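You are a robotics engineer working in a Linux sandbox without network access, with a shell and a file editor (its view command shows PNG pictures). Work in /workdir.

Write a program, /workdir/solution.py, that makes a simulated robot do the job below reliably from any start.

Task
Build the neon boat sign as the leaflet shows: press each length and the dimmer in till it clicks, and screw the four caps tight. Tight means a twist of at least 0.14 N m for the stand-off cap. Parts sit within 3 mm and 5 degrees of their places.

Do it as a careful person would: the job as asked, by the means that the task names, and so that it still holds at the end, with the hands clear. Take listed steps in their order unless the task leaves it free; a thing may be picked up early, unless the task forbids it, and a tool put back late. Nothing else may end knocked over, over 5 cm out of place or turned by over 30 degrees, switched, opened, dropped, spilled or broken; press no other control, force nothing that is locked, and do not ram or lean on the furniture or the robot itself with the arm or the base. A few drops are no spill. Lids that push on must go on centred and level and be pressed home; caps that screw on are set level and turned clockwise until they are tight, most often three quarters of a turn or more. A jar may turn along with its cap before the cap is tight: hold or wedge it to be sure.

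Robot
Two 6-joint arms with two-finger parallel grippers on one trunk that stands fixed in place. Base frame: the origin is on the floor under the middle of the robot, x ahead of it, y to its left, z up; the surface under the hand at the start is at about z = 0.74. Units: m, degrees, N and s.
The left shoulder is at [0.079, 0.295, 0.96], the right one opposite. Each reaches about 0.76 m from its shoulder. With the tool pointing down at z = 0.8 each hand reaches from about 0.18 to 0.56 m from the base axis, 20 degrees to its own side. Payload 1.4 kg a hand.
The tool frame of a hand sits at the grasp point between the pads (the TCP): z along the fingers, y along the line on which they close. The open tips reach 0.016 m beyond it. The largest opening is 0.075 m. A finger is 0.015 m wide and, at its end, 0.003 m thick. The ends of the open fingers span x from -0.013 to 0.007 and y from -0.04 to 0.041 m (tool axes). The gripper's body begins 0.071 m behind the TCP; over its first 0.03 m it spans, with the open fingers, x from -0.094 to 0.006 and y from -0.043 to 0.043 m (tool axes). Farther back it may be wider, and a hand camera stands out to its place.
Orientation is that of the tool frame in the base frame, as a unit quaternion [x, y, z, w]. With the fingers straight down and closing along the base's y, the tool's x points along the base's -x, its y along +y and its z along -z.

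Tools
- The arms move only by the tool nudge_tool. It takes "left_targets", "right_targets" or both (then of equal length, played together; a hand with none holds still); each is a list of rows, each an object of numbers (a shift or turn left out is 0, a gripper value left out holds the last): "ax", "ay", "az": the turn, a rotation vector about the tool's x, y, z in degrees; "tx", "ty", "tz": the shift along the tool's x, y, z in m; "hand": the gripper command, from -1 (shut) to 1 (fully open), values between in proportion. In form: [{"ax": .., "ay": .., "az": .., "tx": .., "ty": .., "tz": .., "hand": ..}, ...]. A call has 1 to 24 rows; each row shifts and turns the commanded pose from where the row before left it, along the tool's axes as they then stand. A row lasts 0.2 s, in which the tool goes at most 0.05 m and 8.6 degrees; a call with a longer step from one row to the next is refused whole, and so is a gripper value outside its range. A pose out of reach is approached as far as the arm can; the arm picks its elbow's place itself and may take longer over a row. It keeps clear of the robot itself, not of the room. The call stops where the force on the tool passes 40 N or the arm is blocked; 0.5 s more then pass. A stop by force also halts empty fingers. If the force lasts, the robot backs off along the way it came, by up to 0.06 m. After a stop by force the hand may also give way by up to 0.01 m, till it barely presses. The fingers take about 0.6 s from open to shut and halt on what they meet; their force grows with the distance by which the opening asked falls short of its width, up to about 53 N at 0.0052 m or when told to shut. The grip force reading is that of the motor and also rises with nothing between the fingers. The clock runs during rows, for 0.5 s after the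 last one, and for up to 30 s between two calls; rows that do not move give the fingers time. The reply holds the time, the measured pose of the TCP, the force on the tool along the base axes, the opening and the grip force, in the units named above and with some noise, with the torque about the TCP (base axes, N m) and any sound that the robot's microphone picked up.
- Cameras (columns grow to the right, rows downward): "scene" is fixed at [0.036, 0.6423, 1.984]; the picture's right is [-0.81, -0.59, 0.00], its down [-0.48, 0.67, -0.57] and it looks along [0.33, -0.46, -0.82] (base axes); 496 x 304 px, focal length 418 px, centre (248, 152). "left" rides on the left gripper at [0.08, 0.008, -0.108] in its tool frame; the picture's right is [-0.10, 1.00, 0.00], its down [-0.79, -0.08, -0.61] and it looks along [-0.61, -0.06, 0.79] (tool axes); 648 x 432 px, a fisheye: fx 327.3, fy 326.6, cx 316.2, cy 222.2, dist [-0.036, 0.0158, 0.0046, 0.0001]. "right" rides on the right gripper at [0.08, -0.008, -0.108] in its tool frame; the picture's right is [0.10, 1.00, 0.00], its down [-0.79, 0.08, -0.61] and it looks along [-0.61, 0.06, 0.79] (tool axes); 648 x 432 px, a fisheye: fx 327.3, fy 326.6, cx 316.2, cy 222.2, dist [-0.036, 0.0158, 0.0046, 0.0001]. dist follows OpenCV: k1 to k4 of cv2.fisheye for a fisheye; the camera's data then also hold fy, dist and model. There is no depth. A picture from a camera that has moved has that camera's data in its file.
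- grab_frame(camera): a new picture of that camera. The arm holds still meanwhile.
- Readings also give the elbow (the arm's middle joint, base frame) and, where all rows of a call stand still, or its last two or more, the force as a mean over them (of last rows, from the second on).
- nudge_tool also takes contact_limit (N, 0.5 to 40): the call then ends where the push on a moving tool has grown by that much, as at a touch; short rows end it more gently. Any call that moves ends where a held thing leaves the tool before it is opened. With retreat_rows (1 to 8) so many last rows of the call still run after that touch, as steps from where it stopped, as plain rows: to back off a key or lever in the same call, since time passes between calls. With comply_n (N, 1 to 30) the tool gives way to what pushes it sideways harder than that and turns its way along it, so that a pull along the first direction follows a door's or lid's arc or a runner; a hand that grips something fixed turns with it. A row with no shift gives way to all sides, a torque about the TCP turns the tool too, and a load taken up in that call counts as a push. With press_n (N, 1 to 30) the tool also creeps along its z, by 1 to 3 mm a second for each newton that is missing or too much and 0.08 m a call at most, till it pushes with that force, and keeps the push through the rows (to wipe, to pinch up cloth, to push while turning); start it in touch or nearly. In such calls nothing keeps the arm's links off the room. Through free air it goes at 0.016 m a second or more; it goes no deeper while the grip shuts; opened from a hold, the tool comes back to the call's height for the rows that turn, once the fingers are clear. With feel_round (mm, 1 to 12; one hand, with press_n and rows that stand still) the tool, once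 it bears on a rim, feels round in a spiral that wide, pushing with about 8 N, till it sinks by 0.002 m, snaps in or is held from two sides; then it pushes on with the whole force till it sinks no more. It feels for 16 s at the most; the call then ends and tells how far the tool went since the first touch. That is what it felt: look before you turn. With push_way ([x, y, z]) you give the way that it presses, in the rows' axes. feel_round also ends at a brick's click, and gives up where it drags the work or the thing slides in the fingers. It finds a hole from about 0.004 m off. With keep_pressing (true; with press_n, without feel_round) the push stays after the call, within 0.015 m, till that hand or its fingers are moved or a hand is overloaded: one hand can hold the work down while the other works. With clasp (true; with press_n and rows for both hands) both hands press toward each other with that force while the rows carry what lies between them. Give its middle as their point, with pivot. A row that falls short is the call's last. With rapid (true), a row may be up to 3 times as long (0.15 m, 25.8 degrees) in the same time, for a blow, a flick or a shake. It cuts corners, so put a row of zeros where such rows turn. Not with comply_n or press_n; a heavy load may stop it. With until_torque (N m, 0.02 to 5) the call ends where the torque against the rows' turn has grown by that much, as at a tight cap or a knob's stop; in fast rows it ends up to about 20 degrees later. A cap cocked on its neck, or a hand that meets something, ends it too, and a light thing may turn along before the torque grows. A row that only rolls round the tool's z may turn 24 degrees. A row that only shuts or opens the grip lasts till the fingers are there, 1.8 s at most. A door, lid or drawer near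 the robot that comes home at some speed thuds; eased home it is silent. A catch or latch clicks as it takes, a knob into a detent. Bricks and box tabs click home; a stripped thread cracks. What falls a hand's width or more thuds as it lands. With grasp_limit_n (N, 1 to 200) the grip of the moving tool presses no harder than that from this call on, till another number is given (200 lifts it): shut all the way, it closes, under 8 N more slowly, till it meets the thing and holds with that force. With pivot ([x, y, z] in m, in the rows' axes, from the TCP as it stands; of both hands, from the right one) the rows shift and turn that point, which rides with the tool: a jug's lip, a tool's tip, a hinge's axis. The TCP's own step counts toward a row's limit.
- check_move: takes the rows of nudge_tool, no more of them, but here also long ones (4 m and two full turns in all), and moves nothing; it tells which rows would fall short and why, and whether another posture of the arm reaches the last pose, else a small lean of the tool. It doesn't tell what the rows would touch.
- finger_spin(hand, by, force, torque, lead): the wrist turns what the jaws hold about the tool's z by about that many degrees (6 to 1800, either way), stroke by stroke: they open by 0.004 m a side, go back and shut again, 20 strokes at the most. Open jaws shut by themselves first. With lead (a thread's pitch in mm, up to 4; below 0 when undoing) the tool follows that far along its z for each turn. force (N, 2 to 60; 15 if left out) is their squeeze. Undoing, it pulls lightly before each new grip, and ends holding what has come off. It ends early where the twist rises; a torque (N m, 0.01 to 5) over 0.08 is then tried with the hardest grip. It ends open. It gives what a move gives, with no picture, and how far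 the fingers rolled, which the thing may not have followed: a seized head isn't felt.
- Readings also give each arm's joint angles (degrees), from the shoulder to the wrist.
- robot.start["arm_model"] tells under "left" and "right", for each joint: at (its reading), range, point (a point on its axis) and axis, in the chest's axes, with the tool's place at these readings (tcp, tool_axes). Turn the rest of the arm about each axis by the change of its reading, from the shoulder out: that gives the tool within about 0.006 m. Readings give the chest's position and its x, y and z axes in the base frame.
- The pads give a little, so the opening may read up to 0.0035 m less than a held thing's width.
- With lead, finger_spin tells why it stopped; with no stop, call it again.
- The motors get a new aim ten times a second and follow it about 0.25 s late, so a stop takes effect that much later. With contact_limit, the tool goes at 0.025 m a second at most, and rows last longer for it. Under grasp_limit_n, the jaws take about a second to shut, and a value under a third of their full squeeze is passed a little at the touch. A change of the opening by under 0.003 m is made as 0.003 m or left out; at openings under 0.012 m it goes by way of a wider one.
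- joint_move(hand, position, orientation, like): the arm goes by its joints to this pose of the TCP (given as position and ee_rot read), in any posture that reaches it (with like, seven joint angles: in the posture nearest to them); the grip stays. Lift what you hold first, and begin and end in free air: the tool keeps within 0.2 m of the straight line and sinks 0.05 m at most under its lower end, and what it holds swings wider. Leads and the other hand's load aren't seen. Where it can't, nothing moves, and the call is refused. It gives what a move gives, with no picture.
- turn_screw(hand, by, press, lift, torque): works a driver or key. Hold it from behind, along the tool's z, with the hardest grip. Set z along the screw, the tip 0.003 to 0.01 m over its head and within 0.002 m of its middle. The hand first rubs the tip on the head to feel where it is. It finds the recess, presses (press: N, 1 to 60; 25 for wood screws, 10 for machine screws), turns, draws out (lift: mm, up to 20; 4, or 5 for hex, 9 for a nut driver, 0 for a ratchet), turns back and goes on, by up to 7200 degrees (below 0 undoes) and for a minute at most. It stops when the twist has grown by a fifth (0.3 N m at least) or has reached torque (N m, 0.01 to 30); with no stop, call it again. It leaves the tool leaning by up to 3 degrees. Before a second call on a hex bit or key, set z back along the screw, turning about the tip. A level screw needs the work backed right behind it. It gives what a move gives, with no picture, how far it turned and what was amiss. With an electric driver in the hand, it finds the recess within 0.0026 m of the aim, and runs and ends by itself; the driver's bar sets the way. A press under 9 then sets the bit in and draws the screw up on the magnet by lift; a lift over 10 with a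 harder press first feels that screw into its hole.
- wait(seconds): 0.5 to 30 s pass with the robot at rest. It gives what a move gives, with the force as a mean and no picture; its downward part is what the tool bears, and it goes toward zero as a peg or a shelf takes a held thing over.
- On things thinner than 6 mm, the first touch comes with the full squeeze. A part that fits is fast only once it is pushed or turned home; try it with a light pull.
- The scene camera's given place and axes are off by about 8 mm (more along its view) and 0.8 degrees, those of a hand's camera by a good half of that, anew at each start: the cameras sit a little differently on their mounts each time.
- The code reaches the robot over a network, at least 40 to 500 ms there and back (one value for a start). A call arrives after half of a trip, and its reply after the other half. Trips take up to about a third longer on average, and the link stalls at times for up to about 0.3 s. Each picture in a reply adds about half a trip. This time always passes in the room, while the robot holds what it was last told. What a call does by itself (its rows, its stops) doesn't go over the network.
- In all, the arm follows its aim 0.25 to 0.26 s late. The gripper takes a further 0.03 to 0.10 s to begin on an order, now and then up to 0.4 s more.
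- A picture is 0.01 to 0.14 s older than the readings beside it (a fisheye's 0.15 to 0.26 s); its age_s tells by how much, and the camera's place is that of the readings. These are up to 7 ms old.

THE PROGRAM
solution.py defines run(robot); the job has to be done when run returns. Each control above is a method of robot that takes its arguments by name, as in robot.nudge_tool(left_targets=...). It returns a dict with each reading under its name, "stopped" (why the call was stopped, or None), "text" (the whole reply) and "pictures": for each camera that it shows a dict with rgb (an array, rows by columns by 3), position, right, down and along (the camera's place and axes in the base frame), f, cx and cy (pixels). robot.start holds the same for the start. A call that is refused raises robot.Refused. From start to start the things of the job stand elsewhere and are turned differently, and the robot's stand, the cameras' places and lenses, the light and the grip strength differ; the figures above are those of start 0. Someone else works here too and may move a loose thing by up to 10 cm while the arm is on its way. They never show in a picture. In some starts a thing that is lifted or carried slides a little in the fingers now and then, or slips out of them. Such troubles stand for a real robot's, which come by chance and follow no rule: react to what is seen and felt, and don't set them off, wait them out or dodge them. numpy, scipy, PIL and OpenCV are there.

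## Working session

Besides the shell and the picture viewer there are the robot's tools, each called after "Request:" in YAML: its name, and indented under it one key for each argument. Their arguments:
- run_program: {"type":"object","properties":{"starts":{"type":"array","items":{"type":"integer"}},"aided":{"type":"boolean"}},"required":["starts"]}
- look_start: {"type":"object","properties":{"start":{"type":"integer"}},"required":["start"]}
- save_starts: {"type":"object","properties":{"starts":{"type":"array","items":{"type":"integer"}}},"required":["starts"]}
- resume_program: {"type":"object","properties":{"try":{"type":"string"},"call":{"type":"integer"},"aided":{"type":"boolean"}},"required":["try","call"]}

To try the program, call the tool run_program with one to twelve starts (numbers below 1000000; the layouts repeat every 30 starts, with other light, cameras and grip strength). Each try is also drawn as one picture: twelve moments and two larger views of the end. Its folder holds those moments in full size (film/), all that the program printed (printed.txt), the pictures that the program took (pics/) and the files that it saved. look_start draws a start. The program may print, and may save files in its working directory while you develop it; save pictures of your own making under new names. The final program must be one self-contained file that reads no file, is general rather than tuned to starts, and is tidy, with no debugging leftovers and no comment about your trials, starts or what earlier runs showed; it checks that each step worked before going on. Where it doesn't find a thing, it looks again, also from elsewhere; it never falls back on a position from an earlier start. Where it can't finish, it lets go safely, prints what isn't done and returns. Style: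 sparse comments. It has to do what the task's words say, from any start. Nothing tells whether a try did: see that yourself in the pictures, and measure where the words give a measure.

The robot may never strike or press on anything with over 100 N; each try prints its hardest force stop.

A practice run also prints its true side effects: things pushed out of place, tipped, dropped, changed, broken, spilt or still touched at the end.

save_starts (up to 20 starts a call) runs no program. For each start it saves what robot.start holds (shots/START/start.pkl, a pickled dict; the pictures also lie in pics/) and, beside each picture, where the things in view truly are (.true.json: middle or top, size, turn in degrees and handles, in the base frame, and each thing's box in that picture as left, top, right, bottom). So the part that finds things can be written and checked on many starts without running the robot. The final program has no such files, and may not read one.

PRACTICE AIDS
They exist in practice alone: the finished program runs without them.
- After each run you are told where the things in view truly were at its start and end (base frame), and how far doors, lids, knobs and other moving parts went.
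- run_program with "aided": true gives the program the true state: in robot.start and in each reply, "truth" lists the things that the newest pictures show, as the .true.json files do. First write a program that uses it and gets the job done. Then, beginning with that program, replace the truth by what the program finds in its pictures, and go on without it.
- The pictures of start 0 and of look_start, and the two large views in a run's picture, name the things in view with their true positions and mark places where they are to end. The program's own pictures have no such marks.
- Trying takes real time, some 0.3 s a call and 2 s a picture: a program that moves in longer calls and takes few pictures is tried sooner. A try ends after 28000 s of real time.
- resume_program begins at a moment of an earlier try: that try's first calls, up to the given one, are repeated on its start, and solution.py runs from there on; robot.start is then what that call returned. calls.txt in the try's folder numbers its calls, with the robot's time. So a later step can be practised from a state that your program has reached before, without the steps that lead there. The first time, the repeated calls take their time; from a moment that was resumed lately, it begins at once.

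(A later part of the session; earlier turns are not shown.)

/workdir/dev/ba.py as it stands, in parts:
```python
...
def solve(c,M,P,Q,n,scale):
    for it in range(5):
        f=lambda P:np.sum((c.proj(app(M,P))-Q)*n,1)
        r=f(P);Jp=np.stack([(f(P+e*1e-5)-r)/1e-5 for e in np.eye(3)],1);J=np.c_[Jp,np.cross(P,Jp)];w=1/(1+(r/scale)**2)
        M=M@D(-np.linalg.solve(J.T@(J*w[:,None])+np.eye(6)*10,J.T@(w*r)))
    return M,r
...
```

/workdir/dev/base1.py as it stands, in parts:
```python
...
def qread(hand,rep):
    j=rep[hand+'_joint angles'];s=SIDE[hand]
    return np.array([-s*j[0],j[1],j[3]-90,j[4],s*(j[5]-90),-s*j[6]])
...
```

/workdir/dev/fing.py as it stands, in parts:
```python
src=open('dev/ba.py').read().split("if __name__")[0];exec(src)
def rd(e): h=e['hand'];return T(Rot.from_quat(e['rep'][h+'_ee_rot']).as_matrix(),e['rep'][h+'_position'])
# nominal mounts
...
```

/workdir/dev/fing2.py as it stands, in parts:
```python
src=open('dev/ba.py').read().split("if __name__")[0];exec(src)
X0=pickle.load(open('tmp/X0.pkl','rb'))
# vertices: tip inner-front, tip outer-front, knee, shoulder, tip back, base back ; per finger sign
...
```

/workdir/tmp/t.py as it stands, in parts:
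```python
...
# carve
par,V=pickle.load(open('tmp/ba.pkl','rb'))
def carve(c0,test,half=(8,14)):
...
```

View /workdir/tmp/a.png

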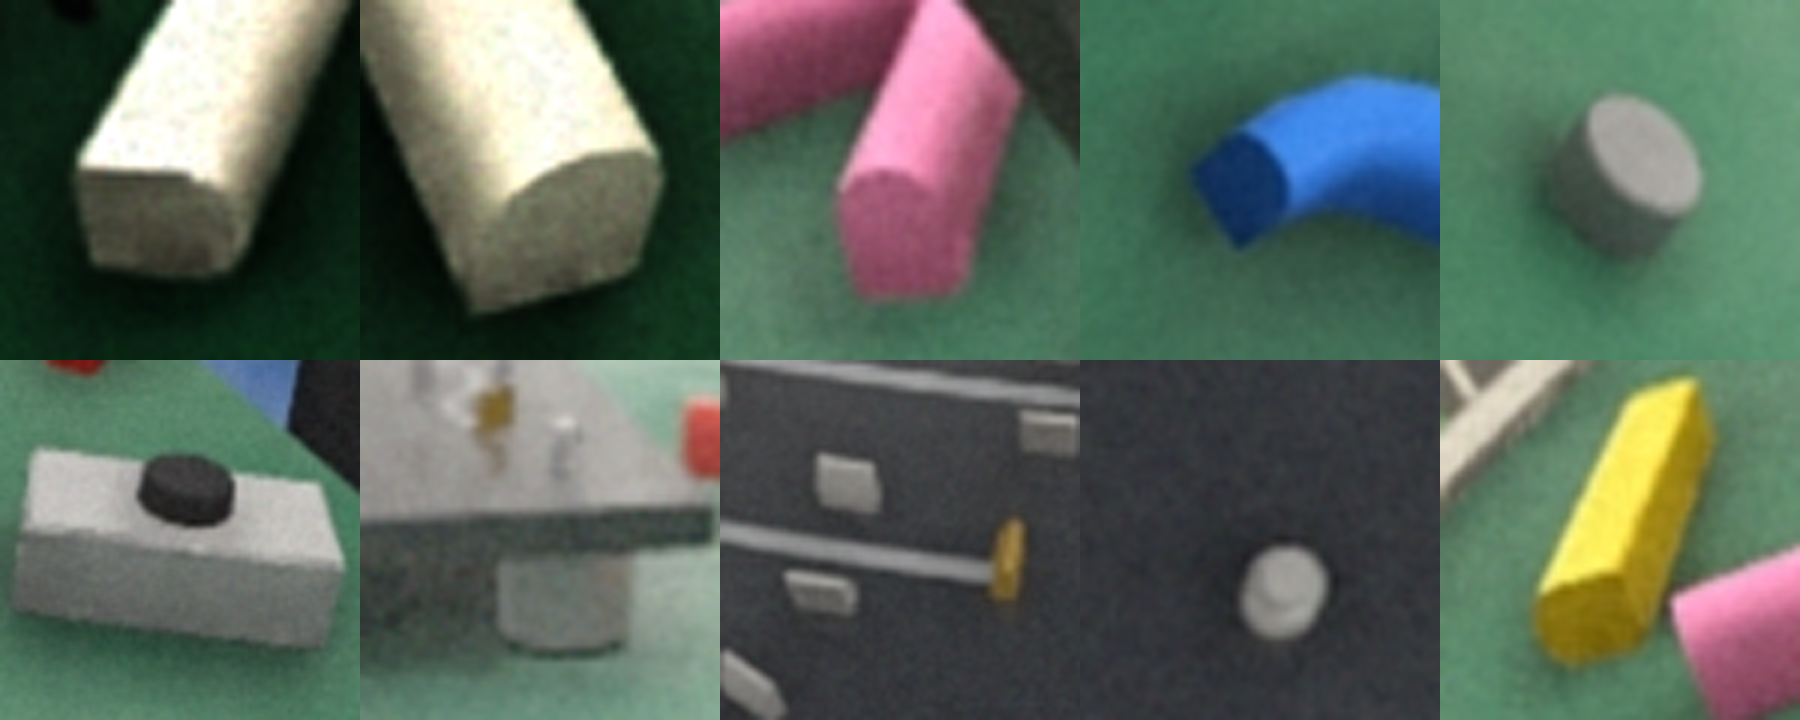

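```bash
cd /workdir
mkdir -p src; cat > src/10_geom.py <<'E'
"""Builds the neon boat sign with two arms, working from the hand cameras."""
import re

import cv2
import numpy as np
from scipy.spatial.transform import Rotation

TABLE_Z = 0.74
BOARD_Z = 0.7665
UP = np.array([0.0, 0.0, 1.0])
DOWN = np.diag([-1.0, 1.0, -1.0])
SIDE = {'left': 1, 'right': -1}


class Trouble(Exception):
    """A step did not work out; it may be tried again."""


# ---------------------------------------------------------------- geometry

def pose(rot=None, pos=(0.0, 0.0, 0.0)):
    rot, pos = np.eye(3) if rot is None else np.asarray(rot), np.asarray(pos, float)
    out = np.zeros(np.broadcast_shapes(rot.shape[:-2], pos.shape[:-1]) + (4, 4))
    out[..., :3, :3], out[..., :3, 3], out[..., 3, 3] = rot, pos, 1
    return out


def turn(axis, degrees):
    a = np.radians(degrees)
    i, j = (axis + 1) % 3, (axis + 2) % 3
    out = np.zeros(np.shape(a) + (3, 3))
    out[..., axis, axis] = 1
    out[..., i, i] = out[..., j, j] = np.cos(a)
    out[..., j, i], out[..., i, j] = np.sin(a), -np.sin(a)
    return out


def inv(m):
    rot = np.swapaxes(m[..., :3, :3], -1, -2)
    return pose(rot, -(rot @ m[..., :3, 3:])[..., 0])


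def apply(m, points):
    points = np.asarray(points, float)
    if m.ndim == 2:
        return points @ m[:3, :3].T + m[:3, 3]
    return points @ np.swapaxes(m[..., :3, :3], -1, -2) + m[..., None, :3, 3]


def twist(x):
    return pose(Rotation.from_rotvec(x[3:]).as_matrix(), x[:3])


def untwist(m):
    return np.concatenate([m[..., :3, 3], Rotation.from_matrix(m[..., :3, :3]).as_rotvec()], -1)


def shifted(m, offset):
    out = np.array(m)
    out[..., :3, 3] += offset
    return out


def flat_pose(x, y, z, yaw):
    return pose(turn(2, yaw), np.stack(np.broadcast_arrays(x, y, z), -1))


def yaw_of(m):
    return np.degrees(np.arctan2(m[..., 1, 0], m[..., 0, 0]))


def unit(v):
    return v / np.maximum(np.linalg.norm(v, axis=-1, keepdims=True), 1e-12)


def norm(v):
    return np.linalg.norm(v, axis=-1)


def angle_between(a, b):
    return np.degrees(np.arccos(np.clip(np.sum(unit(a) * unit(b), -1), -1, 1)))


def blend(a, b, count):
    """Poses on the straight way from a to b, without a."""
    t = np.arange(1, count + 1)[:, None] / count
    spin = untwist(inv(a) @ b)[3:]
    return pose(a[:3, :3] @ Rotation.from_rotvec(spin * t).as_matrix(), a[:3, 3] + t * (b[:3, 3] - a[:3, 3]))


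def grid(*axes):
    return np.stack(np.meshgrid(*axes, indexing='ij'), -1).reshape(-1, len(axes))


# ---------------------------------------------------------------- kinematics

JOINT_AXES = (2, 1, 1, 1, 2, 0)
LINKS = ((0.02, 0, 0), (0, 0, 0.264), (0.245, 0, 0.06), (0.0741, 0, 0), (0, 0, 0))
FLANGE = pose([[0, 0, 1], [0, 1, 0], [-1, 0, 0]], (0.1663, 0, -0.044))
LINK_MASSES = ((1, 1.47, (0, 0, 0.13)), (2, 0.98, (0.12, 0, 0.055)), (3, 0.47, (0.055, 0, 0.03)),
               (4, 0.4, (0, 0, 0)), (5, 0.75, (0.07, 0, -0.01)))


def arm_root(hand):
    return np.array([0.06, 0.3 * SIDE[hand], 0.96])


def link_frames(hand, q):
    frames = [pose(turn(2, q[..., 0]), arm_root(hand))]
    for j in range(1, 6):
        frames.append(frames[-1] @ pose(turn(JOINT_AXES[j], q[..., j]), LINKS[j - 1]))
    return frames


def forward(hand, q):
    return link_frames(hand, q)[-1] @ FLANGE


def inverse(hand, m):
    """Joint angles for tool poses; NaN where the arm is too short."""
    rot = m[..., :3, :3]
    wrist = m[..., :3, 3] - 0.1663 * rot[..., 2] - 0.044 * rot[..., 0] - arm_root(hand)
    q1 = np.degrees(np.arctan2(wrist[..., 1], wrist[..., 0]))
    local = turn(2, -q1) @ rot
    q5 = np.degrees(np.arcsin(np.clip(local[..., 1, 2], -1, 1)))
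    pitch = np.arctan2(-local[..., 2, 2], local[..., 0, 2])
    rest = turn(2, -q5) @ turn(1, -np.degrees(pitch)) @ local
    q6 = np.degrees(np.arctan2(rest[..., 2, 1], rest[..., 1, 1]))
    out = np.hypot(wrist[..., 0], wrist[..., 1]) - 0.02 - 0.0741 * np.cos(pitch)
    high = wrist[..., 2] + 0.0741 * np.sin(pitch)
    a, b, d = 0.264, np.hypot(0.245, 0.06), np.hypot(out, high)
    with np.errstate(invalid='ignore'):
        q2 = np.degrees(np.arctan2(out, high) - np.arccos((a * a + d * d - b * b) / (2 * a * d)))
        q3 = np.degrees(np.pi / 2 - np.arccos((a * a + b * b - d * d) / (2 * a * b)) + np.arctan2(0.06, 0.245))
    return np.stack([q1, q2, q3, np.degrees(pitch) - q2 - q3, q5, q6], -1)


def jacobian(hand, q, point=None):
    """Rows: shift of the point (m) and turn (rad) for one radian of each joint."""
    frames = link_frames(hand, q)
    point = (frames[-1] @ FLANGE)[..., :3, 3] if point is None else point
    axes = [f[..., :3, a] for f, a in zip(frames, JOINT_AXES)]
    return np.stack([np.concatenate([np.cross(a, point - f[..., :3, 3]), a], -1) for a, f in zip(axes, frames)], -1)


def weight_torque(hand, q):
    frames = link_frames(hand, q)
    torque, mass, moment = np.zeros(np.shape(q)), 0.0, 0.0
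    for j, m, centre in LINK_MASSES[::-1]:
        mass += m
        moment = moment + m * (frames[j][..., :3, :3] @ np.array(centre, float) + frames[j][..., :3, 3])
        lever, axis = moment - mass * frames[j][..., :3, 3], frames[j][..., :3, JOINT_AXES[j]]
        torque[..., j] = 9.81 * (lever[..., 0] * axis[..., 1] - lever[..., 1] * axis[..., 0])
    return torque


def read_joints(hand, reply):
    """Joint readings, sharpened by the finer reading of the tool's position."""
    j, side = reply[hand + '_joint angles'], SIDE[hand]
    q = np.array([-side * j[0], j[1], j[3] - 90, j[4], side * (j[5] - 90), -side * j[6]])
    jac = np.radians(jacobian(hand, q)[:3])
    miss = np.array(reply[hand + '_position']) - forward(hand, q)[:3, 3]
    return q + jac.T @ np.linalg.solve(jac @ jac.T + np.eye(3) * 0.002 ** 2, miss)

E
cat > tmp/kcal2.py <<'E'
import pickle
exec(open('src/10_geom.py').read())
from scipy.optimize import least_squares
np.set_printoptions(precision=3,suppress=True,linewidth=200)
par,V=pickle.load(open('tmp/ba.pkl','rb'));X0=pickle.load(open('tmp/X0.pkl','rb'))
S=[]
for s in (9,0,2):
  for h in ('left','right'):
    W=[v for v in V if v['s']==s and v['e']['hand']==h]
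    q=np.array([read_joints(h,v['e']['rep']) for v in W]);qc=inverse(h,np.array([v['e']['cmd'] for v in W]))
    S.append(dict(s=s,h=h,q=q,qc=qc,g=weight_torque(h,q),M=np.array([v['M'] for v in W]),B=W[0]['B']))
DB=np.array([.35,1.7,1.3,1.2,1.05,.85])
E=np.vstack([d['qc']-d['q'] for d in S]);G=np.vstack([d['g'] for d in S])
dq=np.vstack([np.r_[np.zeros((1,6)),np.diff(d['qc'],axis=0)] for d in S])
for j in range(6):
    m=abs(dq[:,j])>6;sg=np.sign(dq[m,j]);A=np.c_[sg,sg*abs(G[m,j]),np.ones(m.sum()),G[m,j]];c=np.linalg.lstsq(A,E[m,j],rcond=None)[0]
    print('joint',j,'band,band*g,bias,bias*g',c,'sd',(A@c-E[m,j]).std().round(2),'g range',G[:,j].min().round(1),G[:,j].max().round(1))
def run(sig,label):
    def res(x,show=False):
        out=[];st=x[:19];pr=[st*.01]
        for i,d in enumerate(S):
            p=x[28+i*21:28+i*21+21];b=x[19+i//2*3:22+i//2*3]
            dr=np.clip((d['qc']-d['q'])/DB*1.3,-1,1)
            qq=d['q']+p[:6]*sig[0]+st[:6]*d['g']+st[6:12]*dr+st[12:18]*np.tanh(d['g']/.1)*[0,0,0,1,1,1]
            root=pose(None,arm_root(d['h']));F=link_frames(d['h'],qq)
            Tl=F[-1]@FLANGE
            Tl=shifted(Tl,(F[2][:,:3,3]-F[1][:,:3,3])*p[18]*sig[5]+(F[3][:,:3,3]-F[2][:,:3,3])*p[19]*sig[5]+(F[4][:,:3,3]-F[3][:,:3,3])*p[20]*sig[5])
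            Tl=root@twist(p[6:12]*np.repeat(sig[1:3],3))@inv(root)@Tl
            Tc=Tl@twist(p[12:18]*np.repeat(sig[3:5],3))@X0[d['h']]
            B=d['B']@twist(np.r_[b[:2]*.0003,st[18]*.001,0,0,b[2]*.005]);Em=Tc@d['M']@inv(B);pt=Tl[:,:3,3]
            out.append(np.c_[((Em[:,:3,:3]@pt[...,None])[...,0]+Em[:,:3,3]-pt)/.0003,np.degrees(untwist(Em)[:,3:])/.07]);pr+=[p,b*.7]
            if show: print('  ',d['s'],d['h'],(out[-1].std(0)*[.3,.3,.3,.07,.07,.07]).round(2),'off',(p[:6]*sig[0]).round(1),'base',(p[6:9]*sig[1]*1e3).round(1),np.degrees(p[9:12]*sig[2]).round(2),'fl',(p[12:15]*sig[3]*1e3).round(0),np.degrees(p[15:18]*sig[4]).round(1),(p[18:]*sig[5]*1e3).round(1))
        if show: print('   sag',st[:6],'lash',st[6:12],'glash',st[12:18],'z',st[18])
        return np.r_[np.ravel(out),np.concatenate(pr)]
    o=least_squares(res,np.zeros(28+21*6),max_nfev=8);print(label,'cost',o.cost);res(o.x,True)
run([1,.003,.01,.01,.06,.003],'all')
run([1,1e-6,1e-6,.01,.06,1e-6],'nobase')
E
time python3 tmp/kcal2.py
```

```text
joint 0 band,band*g,bias,bias*g [ 0.297  0.    -0.048  0.   ] sd 0.19 g range 0.0 0.0
joint 1 band,band*g,bias,bias*g [ 0.059  0.156 -0.185  0.001] sd 0.27 g range 4.5 13.4
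joint 2 band,band*g,bias,bias*g [ 0.985  0.023 -1.998  0.321] sd 0.47 g range 4.7 6.0
joint 3 band,band*g,bias,bias*g [ 1.313 -0.053 -0.034 -0.016] sd 0.78 g range -0.2 1.0
joint 4 band,band*g,bias,bias*g [0.977 0.61  0.009 0.393] sd 0.3 g range -0.3 0.3
joint 5 band,band*g,bias,bias*g [ 0.951 -2.555 -0.025 -3.978] sd 0.26 g range -0.0 0.0
all cost 385.68122694413347
   9 left [0.22 0.21 0.17 0.06 0.05 0.07] off [-0.   0.3  0.1 -1.4  0.1 -0. ] base [-5.8  1.4  1.2] [ 0.09 -0.91 -0.  ] fl [ 2. -2.  2.] [ 0.3  0.3 -0.1] [ 3.7  2.6 -0.1]
   9 right [0.31 0.39 0.18 0.05 0.06 0.07] off [-0.1 -0.2  0.1 -1.3  0.7 -0. ] base [-4.4 -0.5 -0.1] [-0.16 -0.56 -0.05] fl [-5.  2.  9.] [ 0.1 -0.9 -0.2] [ 2.3 -1.3  0.6]
   0 left [0.28 0.36 0.2  0.08 0.08 0.09] off [0.2 0.6 0.4 0.7 0.5 0. ] base [ 1.1 -1.6  1.5] [-0.04 -1.18  0.08] fl [ 6.  2. -4.] [-0.1  0.1  0.8] [ 3.4  4.5 -0.1]
   0 right [0.24 0.35 0.28 0.06 0.05 0.08] off [ 0.5 -0.2 -0.6 -2.4 -1.4 -0. ] base [-10.9  -1.2  -0.1] [-0.1  -0.22  0.16] fl [-9.  0.  4.] [-0.3 -0.4 -0.3] [ 0.3 -2.1  0.2]
   2 left [0.38 0.35 0.24 0.06 0.07 0.09] off [-0.6  0.2  0.2  1.8  1.9  0.2] base [ 7.8 -0.6 -0.9] [ 0.06 -0.96 -0.2 ] fl [ 3.  4. -6.] [ 0.  -0.5  2.3] [1.8 3.4 0.5]
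   2 right [0.24 0.25 0.17 0.05 0.05 0.06] off [-0.2  0.1  0.3  0.6  0.5  0.5] base [ 3.2 -4.4 -1.7] [-0.05 -0.99 -0.07] fl [-9.  7.  4.] [ 0.1 -0.5  5.4] [ 2.6  1.7 -0.7]
   sag [  0.      0.04   -0.003   0.261   0.415 -38.918] lash [-0.179 -0.093 -0.031 -0.054 -0.114 -0.069] glash [-0.     0.    -0.     0.166  0.034  4.026] z 3.2745324741259005
nobase cost 2258.034403721576
   9 left [0.41 0.31 0.92 0.09 0.06 0.14] off [-0.1 -0.6  0.2 -1.2  0.7 -0. ] base [-0. -0. -0.] [ 0. -0. -0.] fl [ 2. -3.  0.] [0.4 0.3 0.1] [-0. -0.  0.]
   9 right [0.39 0.44 0.55 0.11 0.1  0.1 ] off [-0.2 -0.8  0.4 -1.4  0.3 -0. ] base [-0.  0.  0.] [-0. -0. -0.] fl [-5.  2.  8.] [ 0.1 -0.9 -0.2] [ 0. -0.  0.]
   0 left [0.8  0.77 0.88 0.1  0.11 0.15] off [ 1.1 -0.2 -0.5  1.3  1.   0.1] base [ 0. -0.  0.] [ 0. -0.  0.] fl [ 6.  1. -5.] [-0.1  0.1  1. ] [ 0.  0. -0.]
   0 right [0.64 0.69 0.68 0.08 0.1  0.09] off [ 1.7 -0.9  0.4 -2.7 -1.7  0. ] base [-0. -0. -0.] [-0. -0.  0.] fl [-9.  1.  3.] [-0.3 -0.5 -0.2] [-0. -0.  0.]
   2 left [0.51 0.66 1.11 0.09 0.1  0.14] off [-0.3 -0.2 -0.2  1.9  2.5  0.4] base [ 0. -0. -0.] [ 0. -0.  0.] fl [ 4.  4. -6.] [ 0.1 -0.5  2.6] [0. 0. 0.]
   2 right [0.55 0.35 0.61 0.15 0.08 0.13] off [-0.2 -0.8  0.8  0.3 -0.   0.4] base [ 0. -0. -0.] [-0. -0.  0.] fl [-9.  8.  3.] [ 0.1 -0.4  5.3] [-0.  0.  0.]
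   sag [  0.      0.047  -0.017   0.247  -0.458 -40.918] lash [-0.186 -0.103 -0.042 -0.06  -0.099 -0.077] glash [0.    0.    0.    0.169 0.103 4.036] z 3.8199330311106494
real	0m13.161s
user	0m13.963s
sys	0m0.852s
```

```bash
cd /workdir && ls -la . src dev tmp runs | head -150
```

```text
.:
total 48
drwxr-xr-x  9 agent agent 4096 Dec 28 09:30 .
drwxr-xr-x 22 root  root  4096 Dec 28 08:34 ..
drwxr-xr-x  2 agent agent 4096 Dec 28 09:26 dev
drwxr-xr-x  2 agent agent 4096 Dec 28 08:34 pics
drwxr-xr-x 15 agent agent 4096 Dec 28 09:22 runs
drwxr-xr-x 42 agent agent 4096 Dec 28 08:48 shots
-rw-r--r--  1 agent agent 4344 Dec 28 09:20 solution.py
drwxr-xr-x  2 agent agent 4096 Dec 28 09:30 src
drwxr-xr-x  3 agent agent 4096 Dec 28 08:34 start0
drwxr-xr-x  2 agent agent 4096 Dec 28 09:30 tmp

dev:
total 36
drwxr-xr-x 2 agent agent 4096 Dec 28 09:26 .
drwxr-xr-x 9 agent agent 4096 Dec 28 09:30 ..
-rw-r--r-- 1 agent agent 7061 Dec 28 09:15 ba.py
-rw-r--r-- 1 agent agent 2714 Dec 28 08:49 base0.py
-rw-r--r-- 1 agent agent 3666 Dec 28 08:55 base1.py
-rw-r--r-- 1 agent agent 1581 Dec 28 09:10 cam.py
-rw-r--r-- 1 agent agent 1510 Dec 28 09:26 fing.py
-rw-r--r-- 1 agent agent 2957 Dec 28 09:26 fing2.py

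runs:
total 60
drwxr-xr-x 15 agent agent 4096 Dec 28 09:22 .
drwxr-xr-x  9 agent agent 4096 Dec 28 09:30 ..
drwxr-xr-x  3 agent agent 4096 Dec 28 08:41 002_start1
drwxr-xr-x  4 agent agent 4096 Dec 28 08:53 004_start0
drwxr-xr-x  4 agent agent 4096 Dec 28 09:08 005_start0
drwxr-xr-x  4 agent agent 4096 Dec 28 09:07 005_start2
drwxr-xr-x  4 agent agent 4096 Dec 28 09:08 005_start9
drwxr-xr-x  4 agent agent 4096 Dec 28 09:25 006_start0
drwxr-xr-x  4 agent agent 4096 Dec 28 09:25 006_start17
drwxr-xr-x  4 agent agent 4096 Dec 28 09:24 006_start19
drwxr-xr-x  4 agent agent 4096 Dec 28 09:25 006_start22
drwxr-xr-x  4 agent agent 4096 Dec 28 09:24 006_start3
drwxr-xr-x  4 agent agent 4096 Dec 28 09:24 006_start4
drwxr-xr-x  4 agent agent 4096 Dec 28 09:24 006_start6
drwxr-xr-x  4 agent agent 4096 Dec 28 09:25 006_start8

src:
total 16
drwxr-xr-x 2 agent agent 4096 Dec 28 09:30 .
drwxr-xr-x 9 agent agent 4096 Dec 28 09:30 ..
-rw-r--r-- 1 agent agent 5691 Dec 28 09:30 10_geom.py

tmp:
total 117396
drwxr-xr-x 2 agent agent      4096 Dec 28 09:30 .
drwxr-xr-x 9 agent agent      4096 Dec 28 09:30 ..
-rw-r--r-- 1 agent agent       457 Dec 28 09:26 X0.pkl
-rw-r--r-- 1 agent agent   1085546 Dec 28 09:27 a.png
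-rw-r--r-- 1 agent agent   5047420 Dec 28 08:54 b.png
-rw-r--r-- 1 agent agent 111847759 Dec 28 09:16 ba.pkl
-rw-r--r-- 1 agent agent   2171865 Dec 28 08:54 c.png
-rw-r--r-- 1 agent agent      2389 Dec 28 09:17 kcal.py
-rw-r--r-- 1 agent agent      2606 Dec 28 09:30 kcal2.py
-rw-r--r-- 1 agent agent       807 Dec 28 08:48 kin.py
-rw-r--r-- 1 agent agent      1304 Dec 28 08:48 lay.py
-rw-r--r-- 1 agent agent       567 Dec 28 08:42 mont.py
-rw-r--r-- 1 agent agent       482 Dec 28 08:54 rot.py
-rw-r--r-- 1 agent agent       938 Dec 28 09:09 stair.py
-rw-r--r-- 1 agent agent      1724 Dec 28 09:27 t.py
-rw-r--r-- 1 agent agent       981 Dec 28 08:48 tab.py
```

```bash
cd /workdir && cat src/10_geom.py && cat dev/cam.py && cat dev/base1.py
```

```text
"""Builds the neon boat sign with two arms, working from the hand cameras."""
import re

import cv2
import numpy as np
from scipy.spatial.transform import Rotation

TABLE_Z = 0.74
BOARD_Z = 0.7665
UP = np.array([0.0, 0.0, 1.0])
DOWN = np.diag([-1.0, 1.0, -1.0])
SIDE = {'left': 1, 'right': -1}


class Trouble(Exception):
    """A step did not work out; it may be tried again."""


# ---------------------------------------------------------------- geometry

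def pose(rot=None, pos=(0.0, 0.0, 0.0)):
    rot, pos = np.eye(3) if rot is None else np.asarray(rot), np.asarray(pos, float)
    out = np.zeros(np.broadcast_shapes(rot.shape[:-2], pos.shape[:-1]) + (4, 4))
    out[..., :3, :3], out[..., :3, 3], out[..., 3, 3] = rot, pos, 1
    return out


def turn(axis, degrees):
    a = np.radians(degrees)
    i, j = (axis + 1) % 3, (axis + 2) % 3
    out = np.zeros(np.shape(a) + (3, 3))
    out[..., axis, axis] = 1
    out[..., i, i] = out[..., j, j] = np.cos(a)
    out[..., j, i], out[..., i, j] = np.sin(a), -np.sin(a)
    return out


def inv(m):
    rot = np.swapaxes(m[..., :3, :3], -1, -2)
    return pose(rot, -(rot @ m[..., :3, 3:])[..., 0])


def apply(m, points):
    points = np.asarray(points, float)
    if m.ndim == 2:
        return points @ m[:3, :3].T + m[:3, 3]
    return points @ np.swapaxes(m[..., :3, :3], -1, -2) + m[..., None, :3, 3]


def twist(x):
    return pose(Rotation.from_rotvec(x[3:]).as_matrix(), x[:3])


def untwist(m):
    return np.concatenate([m[..., :3, 3], Rotation.from_matrix(m[..., :3, :3]).as_rotvec()], -1)


def shifted(m, offset):
    out = np.array(m)
    out[..., :3, 3] += offset
    return out


def flat_pose(x, y, z, yaw):
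    return pose(turn(2, yaw), np.stack(np.broadcast_arrays(x, y, z), -1))


def yaw_of(m):
    return np.degrees(np.arctan2(m[..., 1, 0], m[..., 0, 0]))


def unit(v):
    return v / np.maximum(np.linalg.norm(v, axis=-1, keepdims=True), 1e-12)


def norm(v):
    return np.linalg.norm(v, axis=-1)


def angle_between(a, b):
    return np.degrees(np.arccos(np.clip(np.sum(unit(a) * unit(b), -1), -1, 1)))


def blend(a, b, count):
    """Poses on the straight way from a to b, without a."""
    t = np.arange(1, count + 1)[:, None] / count
    spin = untwist(inv(a) @ b)[3:]
    return pose(a[:3, :3] @ Rotation.from_rotvec(spin * t).as_matrix(), a[:3, 3] + t * (b[:3, 3] - a[:3, 3]))


def grid(*axes):
    return np.stack(np.meshgrid(*axes, indexing='ij'), -1).reshape(-1, len(axes))


# ---------------------------------------------------------------- kinematics

JOINT_AXES = (2, 1, 1, 1, 2, 0)
LINKS = ((0.02, 0, 0), (0, 0, 0.264), (0.245, 0, 0.06), (0.0741, 0, 0), (0, 0, 0))
FLANGE = pose([[0, 0, 1], [0, 1, 0], [-1, 0, 0]], (0.1663, 0, -0.044))
LINK_MASSES = ((1, 1.47, (0, 0, 0.13)), (2, 0.98, (0.12, 0, 0.055)), (3, 0.47, (0.055, 0, 0.03)),
               (4, 0.4, (0, 0, 0)), (5, 0.75, (0.07, 0, -0.01)))


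def arm_root(hand):
    return np.array([0.06, 0.3 * SIDE[hand], 0.96])


def link_frames(hand, q):
    frames = [pose(turn(2, q[..., 0]), arm_root(hand))]
    for j in range(1, 6):
        frames.append(frames[-1] @ pose(turn(JOINT_AXES[j], q[..., j]), LINKS[j - 1]))
    return frames


def forward(hand, q):
    return link_frames(hand, q)[-1] @ FLANGE


def inverse(hand, m):
    """Joint angles for tool poses; NaN where the arm is too short."""
    rot = m[..., :3, :3]
    wrist = m[..., :3, 3] - 0.1663 * rot[..., 2] - 0.044 * rot[..., 0] - arm_root(hand)
    q1 = np.degrees(np.arctan2(wrist[..., 1], wrist[..., 0]))
    local = turn(2, -q1) @ rot
    q5 = np.degrees(np.arcsin(np.clip(local[..., 1, 2], -1, 1)))
    pitch = np.arctan2(-local[..., 2, 2], local[..., 0, 2])
    rest = turn(2, -q5) @ turn(1, -np.degrees(pitch)) @ local
    q6 = np.degrees(np.arctan2(rest[..., 2, 1], rest[..., 1, 1]))
    out = np.hypot(wrist[..., 0], wrist[..., 1]) - 0.02 - 0.0741 * np.cos(pitch)
    high = wrist[..., 2] + 0.0741 * np.sin(pitch)
    a, b, d = 0.264, np.hypot(0.245, 0.06), np.hypot(out, high)
    with np.errstate(invalid='ignore'):
        q2 = np.degrees(np.arctan2(out, high) - np.arccos((a * a + d * d - b * b) / (2 * a * d)))
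        q3 = np.degrees(np.pi / 2 - np.arccos((a * a + b * b - d * d) / (2 * a * b)) + np.arctan2(0.06, 0.245))
    return np.stack([q1, q2, q3, np.degrees(pitch) - q2 - q3, q5, q6], -1)


def jacobian(hand, q, point=None):
    """Rows: shift of the point (m) and turn (rad) for one radian of each joint."""
    frames = link_frames(hand, q)
    point = (frames[-1] @ FLANGE)[..., :3, 3] if point is None else point
    axes = [f[..., :3, a] for f, a in zip(frames, JOINT_AXES)]
    return np.stack([np.concatenate([np.cross(a, point - f[..., :3, 3]), a], -1) for a, f in zip(axes, frames)], -1)


def weight_torque(hand, q):
    frames = link_frames(hand, q)
    torque, mass, moment = np.zeros(np.shape(q)), 0.0, 0.0
    for j, m, centre in LINK_MASSES[::-1]:
        mass += m
        moment = moment + m * (frames[j][..., :3, :3] @ np.array(centre, float) + frames[j][..., :3, 3])
        lever, axis = moment - mass * frames[j][..., :3, 3], frames[j][..., :3, JOINT_AXES[j]]
        torque[..., j] = 9.81 * (lever[..., 0] * axis[..., 1] - lever[..., 1] * axis[..., 0])
    return torque


def read_joints(hand, reply):
    """Joint readings, sharpened by the finer reading of the tool's position."""
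    j, side = reply[hand + '_joint angles'], SIDE[hand]
    q = np.array([-side * j[0], j[1], j[3] - 90, j[4], side * (j[5] - 90), -side * j[6]])
    jac = np.radians(jacobian(hand, q)[:3])
    miss = np.array(reply[hand + '_position']) - forward(hand, q)[:3, 3]
    return q + jac.T @ np.linalg.solve(jac @ jac.T + np.eye(3) * 0.002 ** 2, miss)

class Cam:
    def __init__(s,pic):
        s.rgb=pic['rgb'];s.h,s.w=s.rgb.shape[:2]
        s.f=np.array([pic['f'],pic.get('fy',pic['f'])]);s.c=np.array([pic['cx'],pic['cy']])
        s.k=np.array(pic['dist']) if pic.get('model')=='fisheye' else None
        u,_,v=np.linalg.svd(np.array([pic['right'],pic['down'],pic['along']]).T)
        s.pose=T(u@v,pic['position'])
    def proj(s,P):
        if s.k is None: return P[...,:2]/P[...,2:]*s.f+s.c
        r=np.maximum(np.hypot(P[...,0],P[...,1]),1e-9);t=np.arctan2(r,P[...,2]);t2=t*t;k=s.k
        return P[...,:2]*(t*(1+t2*(k[0]+t2*(k[1]+t2*(k[2]+t2*k[3]))))/r)[...,None]*s.f+s.c
    def ray(s,uv):
        m=(np.asarray(uv,float)-s.c)/s.f
        if s.k is None:
            d=np.concatenate([m,np.ones_like(m[...,:1])],-1);return d/np.linalg.norm(d,axis=-1,keepdims=True)
        td=np.maximum(np.hypot(m[...,0],m[...,1]),1e-9);t=td.copy();k=s.k
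        for _ in range(6):
            t2=t*t;t=td/(1+t2*(k[0]+t2*(k[1]+t2*(k[2]+t2*k[3]))))
        return np.concatenate([m*(np.sin(t)/td)[...,None],np.cos(t)[...,None]],-1)
def inv(M):
    return T(M[:3,:3].T,-M[:3,:3].T@M[:3,3])
def app(M,P): return np.asarray(P)@M[:3,:3].T+M[:3,3]
def rectify(cam,M,xr,yr,z,res):
    X,Y=np.meshgrid(np.arange(xr[0],xr[1],res),np.arange(yr[1],yr[0],-res))
    uv=cam.proj(app(M,np.stack([X,Y,np.full_like(X,z)],-1))).astype(np.float32)
    return cv2.remap(cam.rgb,uv[...,0],uv[...,1],cv2.INTER_CUBIC)
def loadpic(path):
    import json
    p=json.load(open(path.replace('.png','.json')));p['rgb']=cv2.imread(path)[...,::-1].copy();return p
import numpy as np, cv2, pickle, time
from scipy.spatial.transform import Rotation as Rot
np.set_printoptions(precision=4,suppress=True,linewidth=200)
def T(R,p):
    M=np.eye(4);M[:3,:3]=R;M[:3,3]=p;return M
def rv(v): return Rot.from_rotvec(v).as_matrix()
def rx(a): return rv([np.radians(a),0,0])
def ry(a): return rv([0,np.radians(a),0])
def rz(a): return rv([0,0,np.radians(a)])
DOWN=np.diag([-1.,1,-1])
SIDE={'left':1,'right':-1}
R0=np.array([[0,0,1.],[0,1,0],[-1,0,0]])
def fk(hand,q):
    M=T(rz(q[0]),[0.06,0.3*SIDE[hand],0.96])@T(ry(q[1]),[0.02,0,0])@T(ry(q[2]),[0,0,0.264])@T(ry(q[3]),[0.245,0,0.06])@T(rz(q[4]),[0.0741,0,0])@T(rx(q[5]),[0,0,0])
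    return M@T(R0,[0.1663,0,-0.044])
def ik(hand,M):
    R=M[:3,:3];W=M[:3,3]-0.1663*R[:,2]-0.044*R[:,0]-np.array([0.06,0.3*SIDE[hand],0.96])
    q1=np.arctan2(W[1],W[0]);r=np.hypot(W[0],W[1])-0.02
    A=rv([0,0,-q1])@R
    q5=np.arcsin(np.clip(A[1,2],-1,1));pitch=np.arctan2(-A[2,2],A[0,2])
    B=rv([0,0,-q5])@rv([0,-pitch,0])@A
    q6=np.arctan2(B[2,1],B[1,1])
    u=r-0.0741*np.cos(pitch);v=W[2]+0.0741*np.sin(pitch)
    a,b=0.264,np.hypot(0.245,0.06);d=np.hypot(u,v)
    if d>a+b: return None
    q2=np.arctan2(u,v)-np.arccos((a*a+d*d-b*b)/(2*a*d))
    q3=np.pi/2-np.arccos((a*a+b*b-d*d)/(2*a*b))+np.arctan2(0.06,0.245)
    return np.degrees([q1,q2,q3,pitch-q2-q3,q5,q6])
def qread(hand,rep):
    j=rep[hand+'_joint angles'];s=SIDE[hand]
    return np.array([-s*j[0],j[1],j[3]-90,j[4],s*(j[5]-90),-s*j[6]])
def ok(q): return q is not None and -68<q[2]<75 and abs(q[3])<84 and abs(q[4])<80 and abs(q[5])<113 and -80<q[1]<110
LOG=[]
class Arm:
    def __init__(s,robot,hand):
        s.r=robot;s.h=hand;s.last=robot.start;s.cmd=s.meas()
    def meas(s,rep=None):
        rep=rep or s.last
        return T(Rot.from_quat(rep[s.h+'_ee_rot']).as_matrix(),rep[s.h+'_position'])
    def rows(s,poses,hand=None):
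        out=[];cur=s.cmd
        for nx in poses:
            t=cur[:3,:3].T@(nx[:3,3]-cur[:3,3]);a=np.degrees(Rot.from_matrix(cur[:3,:3].T@nx[:3,:3]).as_rotvec())
            row={k:float(v) for k,v in zip(('tx','ty','tz','ax','ay','az'),(*t,*a))}
            if hand is not None: row['hand']=hand
            out.append(row);cur=nx
        return out
    def play(s,poses,hand=None,tag='',**kw):
        rows=s.rows(poses,hand)
        for i in range(0,len(rows),24):
            s.last=s.r.nudge_tool(**{s.h+'_targets':rows[i:i+24]},**kw)
        s.cmd=poses[-1].copy()
        LOG.append(dict(tag=tag,hand=s.h,cmd=s.cmd,rep={k:v for k,v in s.last.items() if k!='pictures'}))
        return s.last
    def line(s,goal,step=0.04,turn=8.0,minrows=1):
        d=np.linalg.norm(goal[:3,3]-s.cmd[:3,3]);w=Rot.from_matrix(s.cmd[:3,:3].T@goal[:3,:3]).as_rotvec()
        n=int(max(minrows,np.ceil(d/step),np.ceil(np.degrees(np.linalg.norm(w))/turn)))
        return [T(s.cmd[:3,:3]@rv(w*i/n),s.cmd[:3,3]+(goal[:3,3]-s.cmd[:3,3])*i/n) for i in range(1,n+1)]
    def go(s,goal,step=0.04,turn=8.0,hand=None,minrows=1,**kw):
        return s.play(s.line(goal,step,turn,minrows),hand,**kw)
    def goq(s,q,hold=0,**kw):
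        q0=ik(s.h,s.cmd);n=1
        while True:
            P=[fk(s.h,q0+(q-q0)*i/n) for i in range(n+1)]
            if all(np.linalg.norm(a[:3,3]-b[:3,3])<0.045 and Rot.from_matrix(a[:3,:3].T@b[:3,:3]).magnitude()<np.radians(8.3) for a,b in zip(P,P[1:])): break
            n+=1
        return s.play(P[1:]+[P[-1]]*hold,**kw)
    def look(s,cam=None,tag=''):
        rep=s.r.grab_frame(camera=cam or s.h)
        LOG.append(dict(tag=tag,hand=s.h,cmd=s.cmd,pic=rep['pictures'][cam or s.h],truth=rep.get('truth'),rep={k:v for k,v in s.last.items() if k!='pictures'}))
        return rep
```

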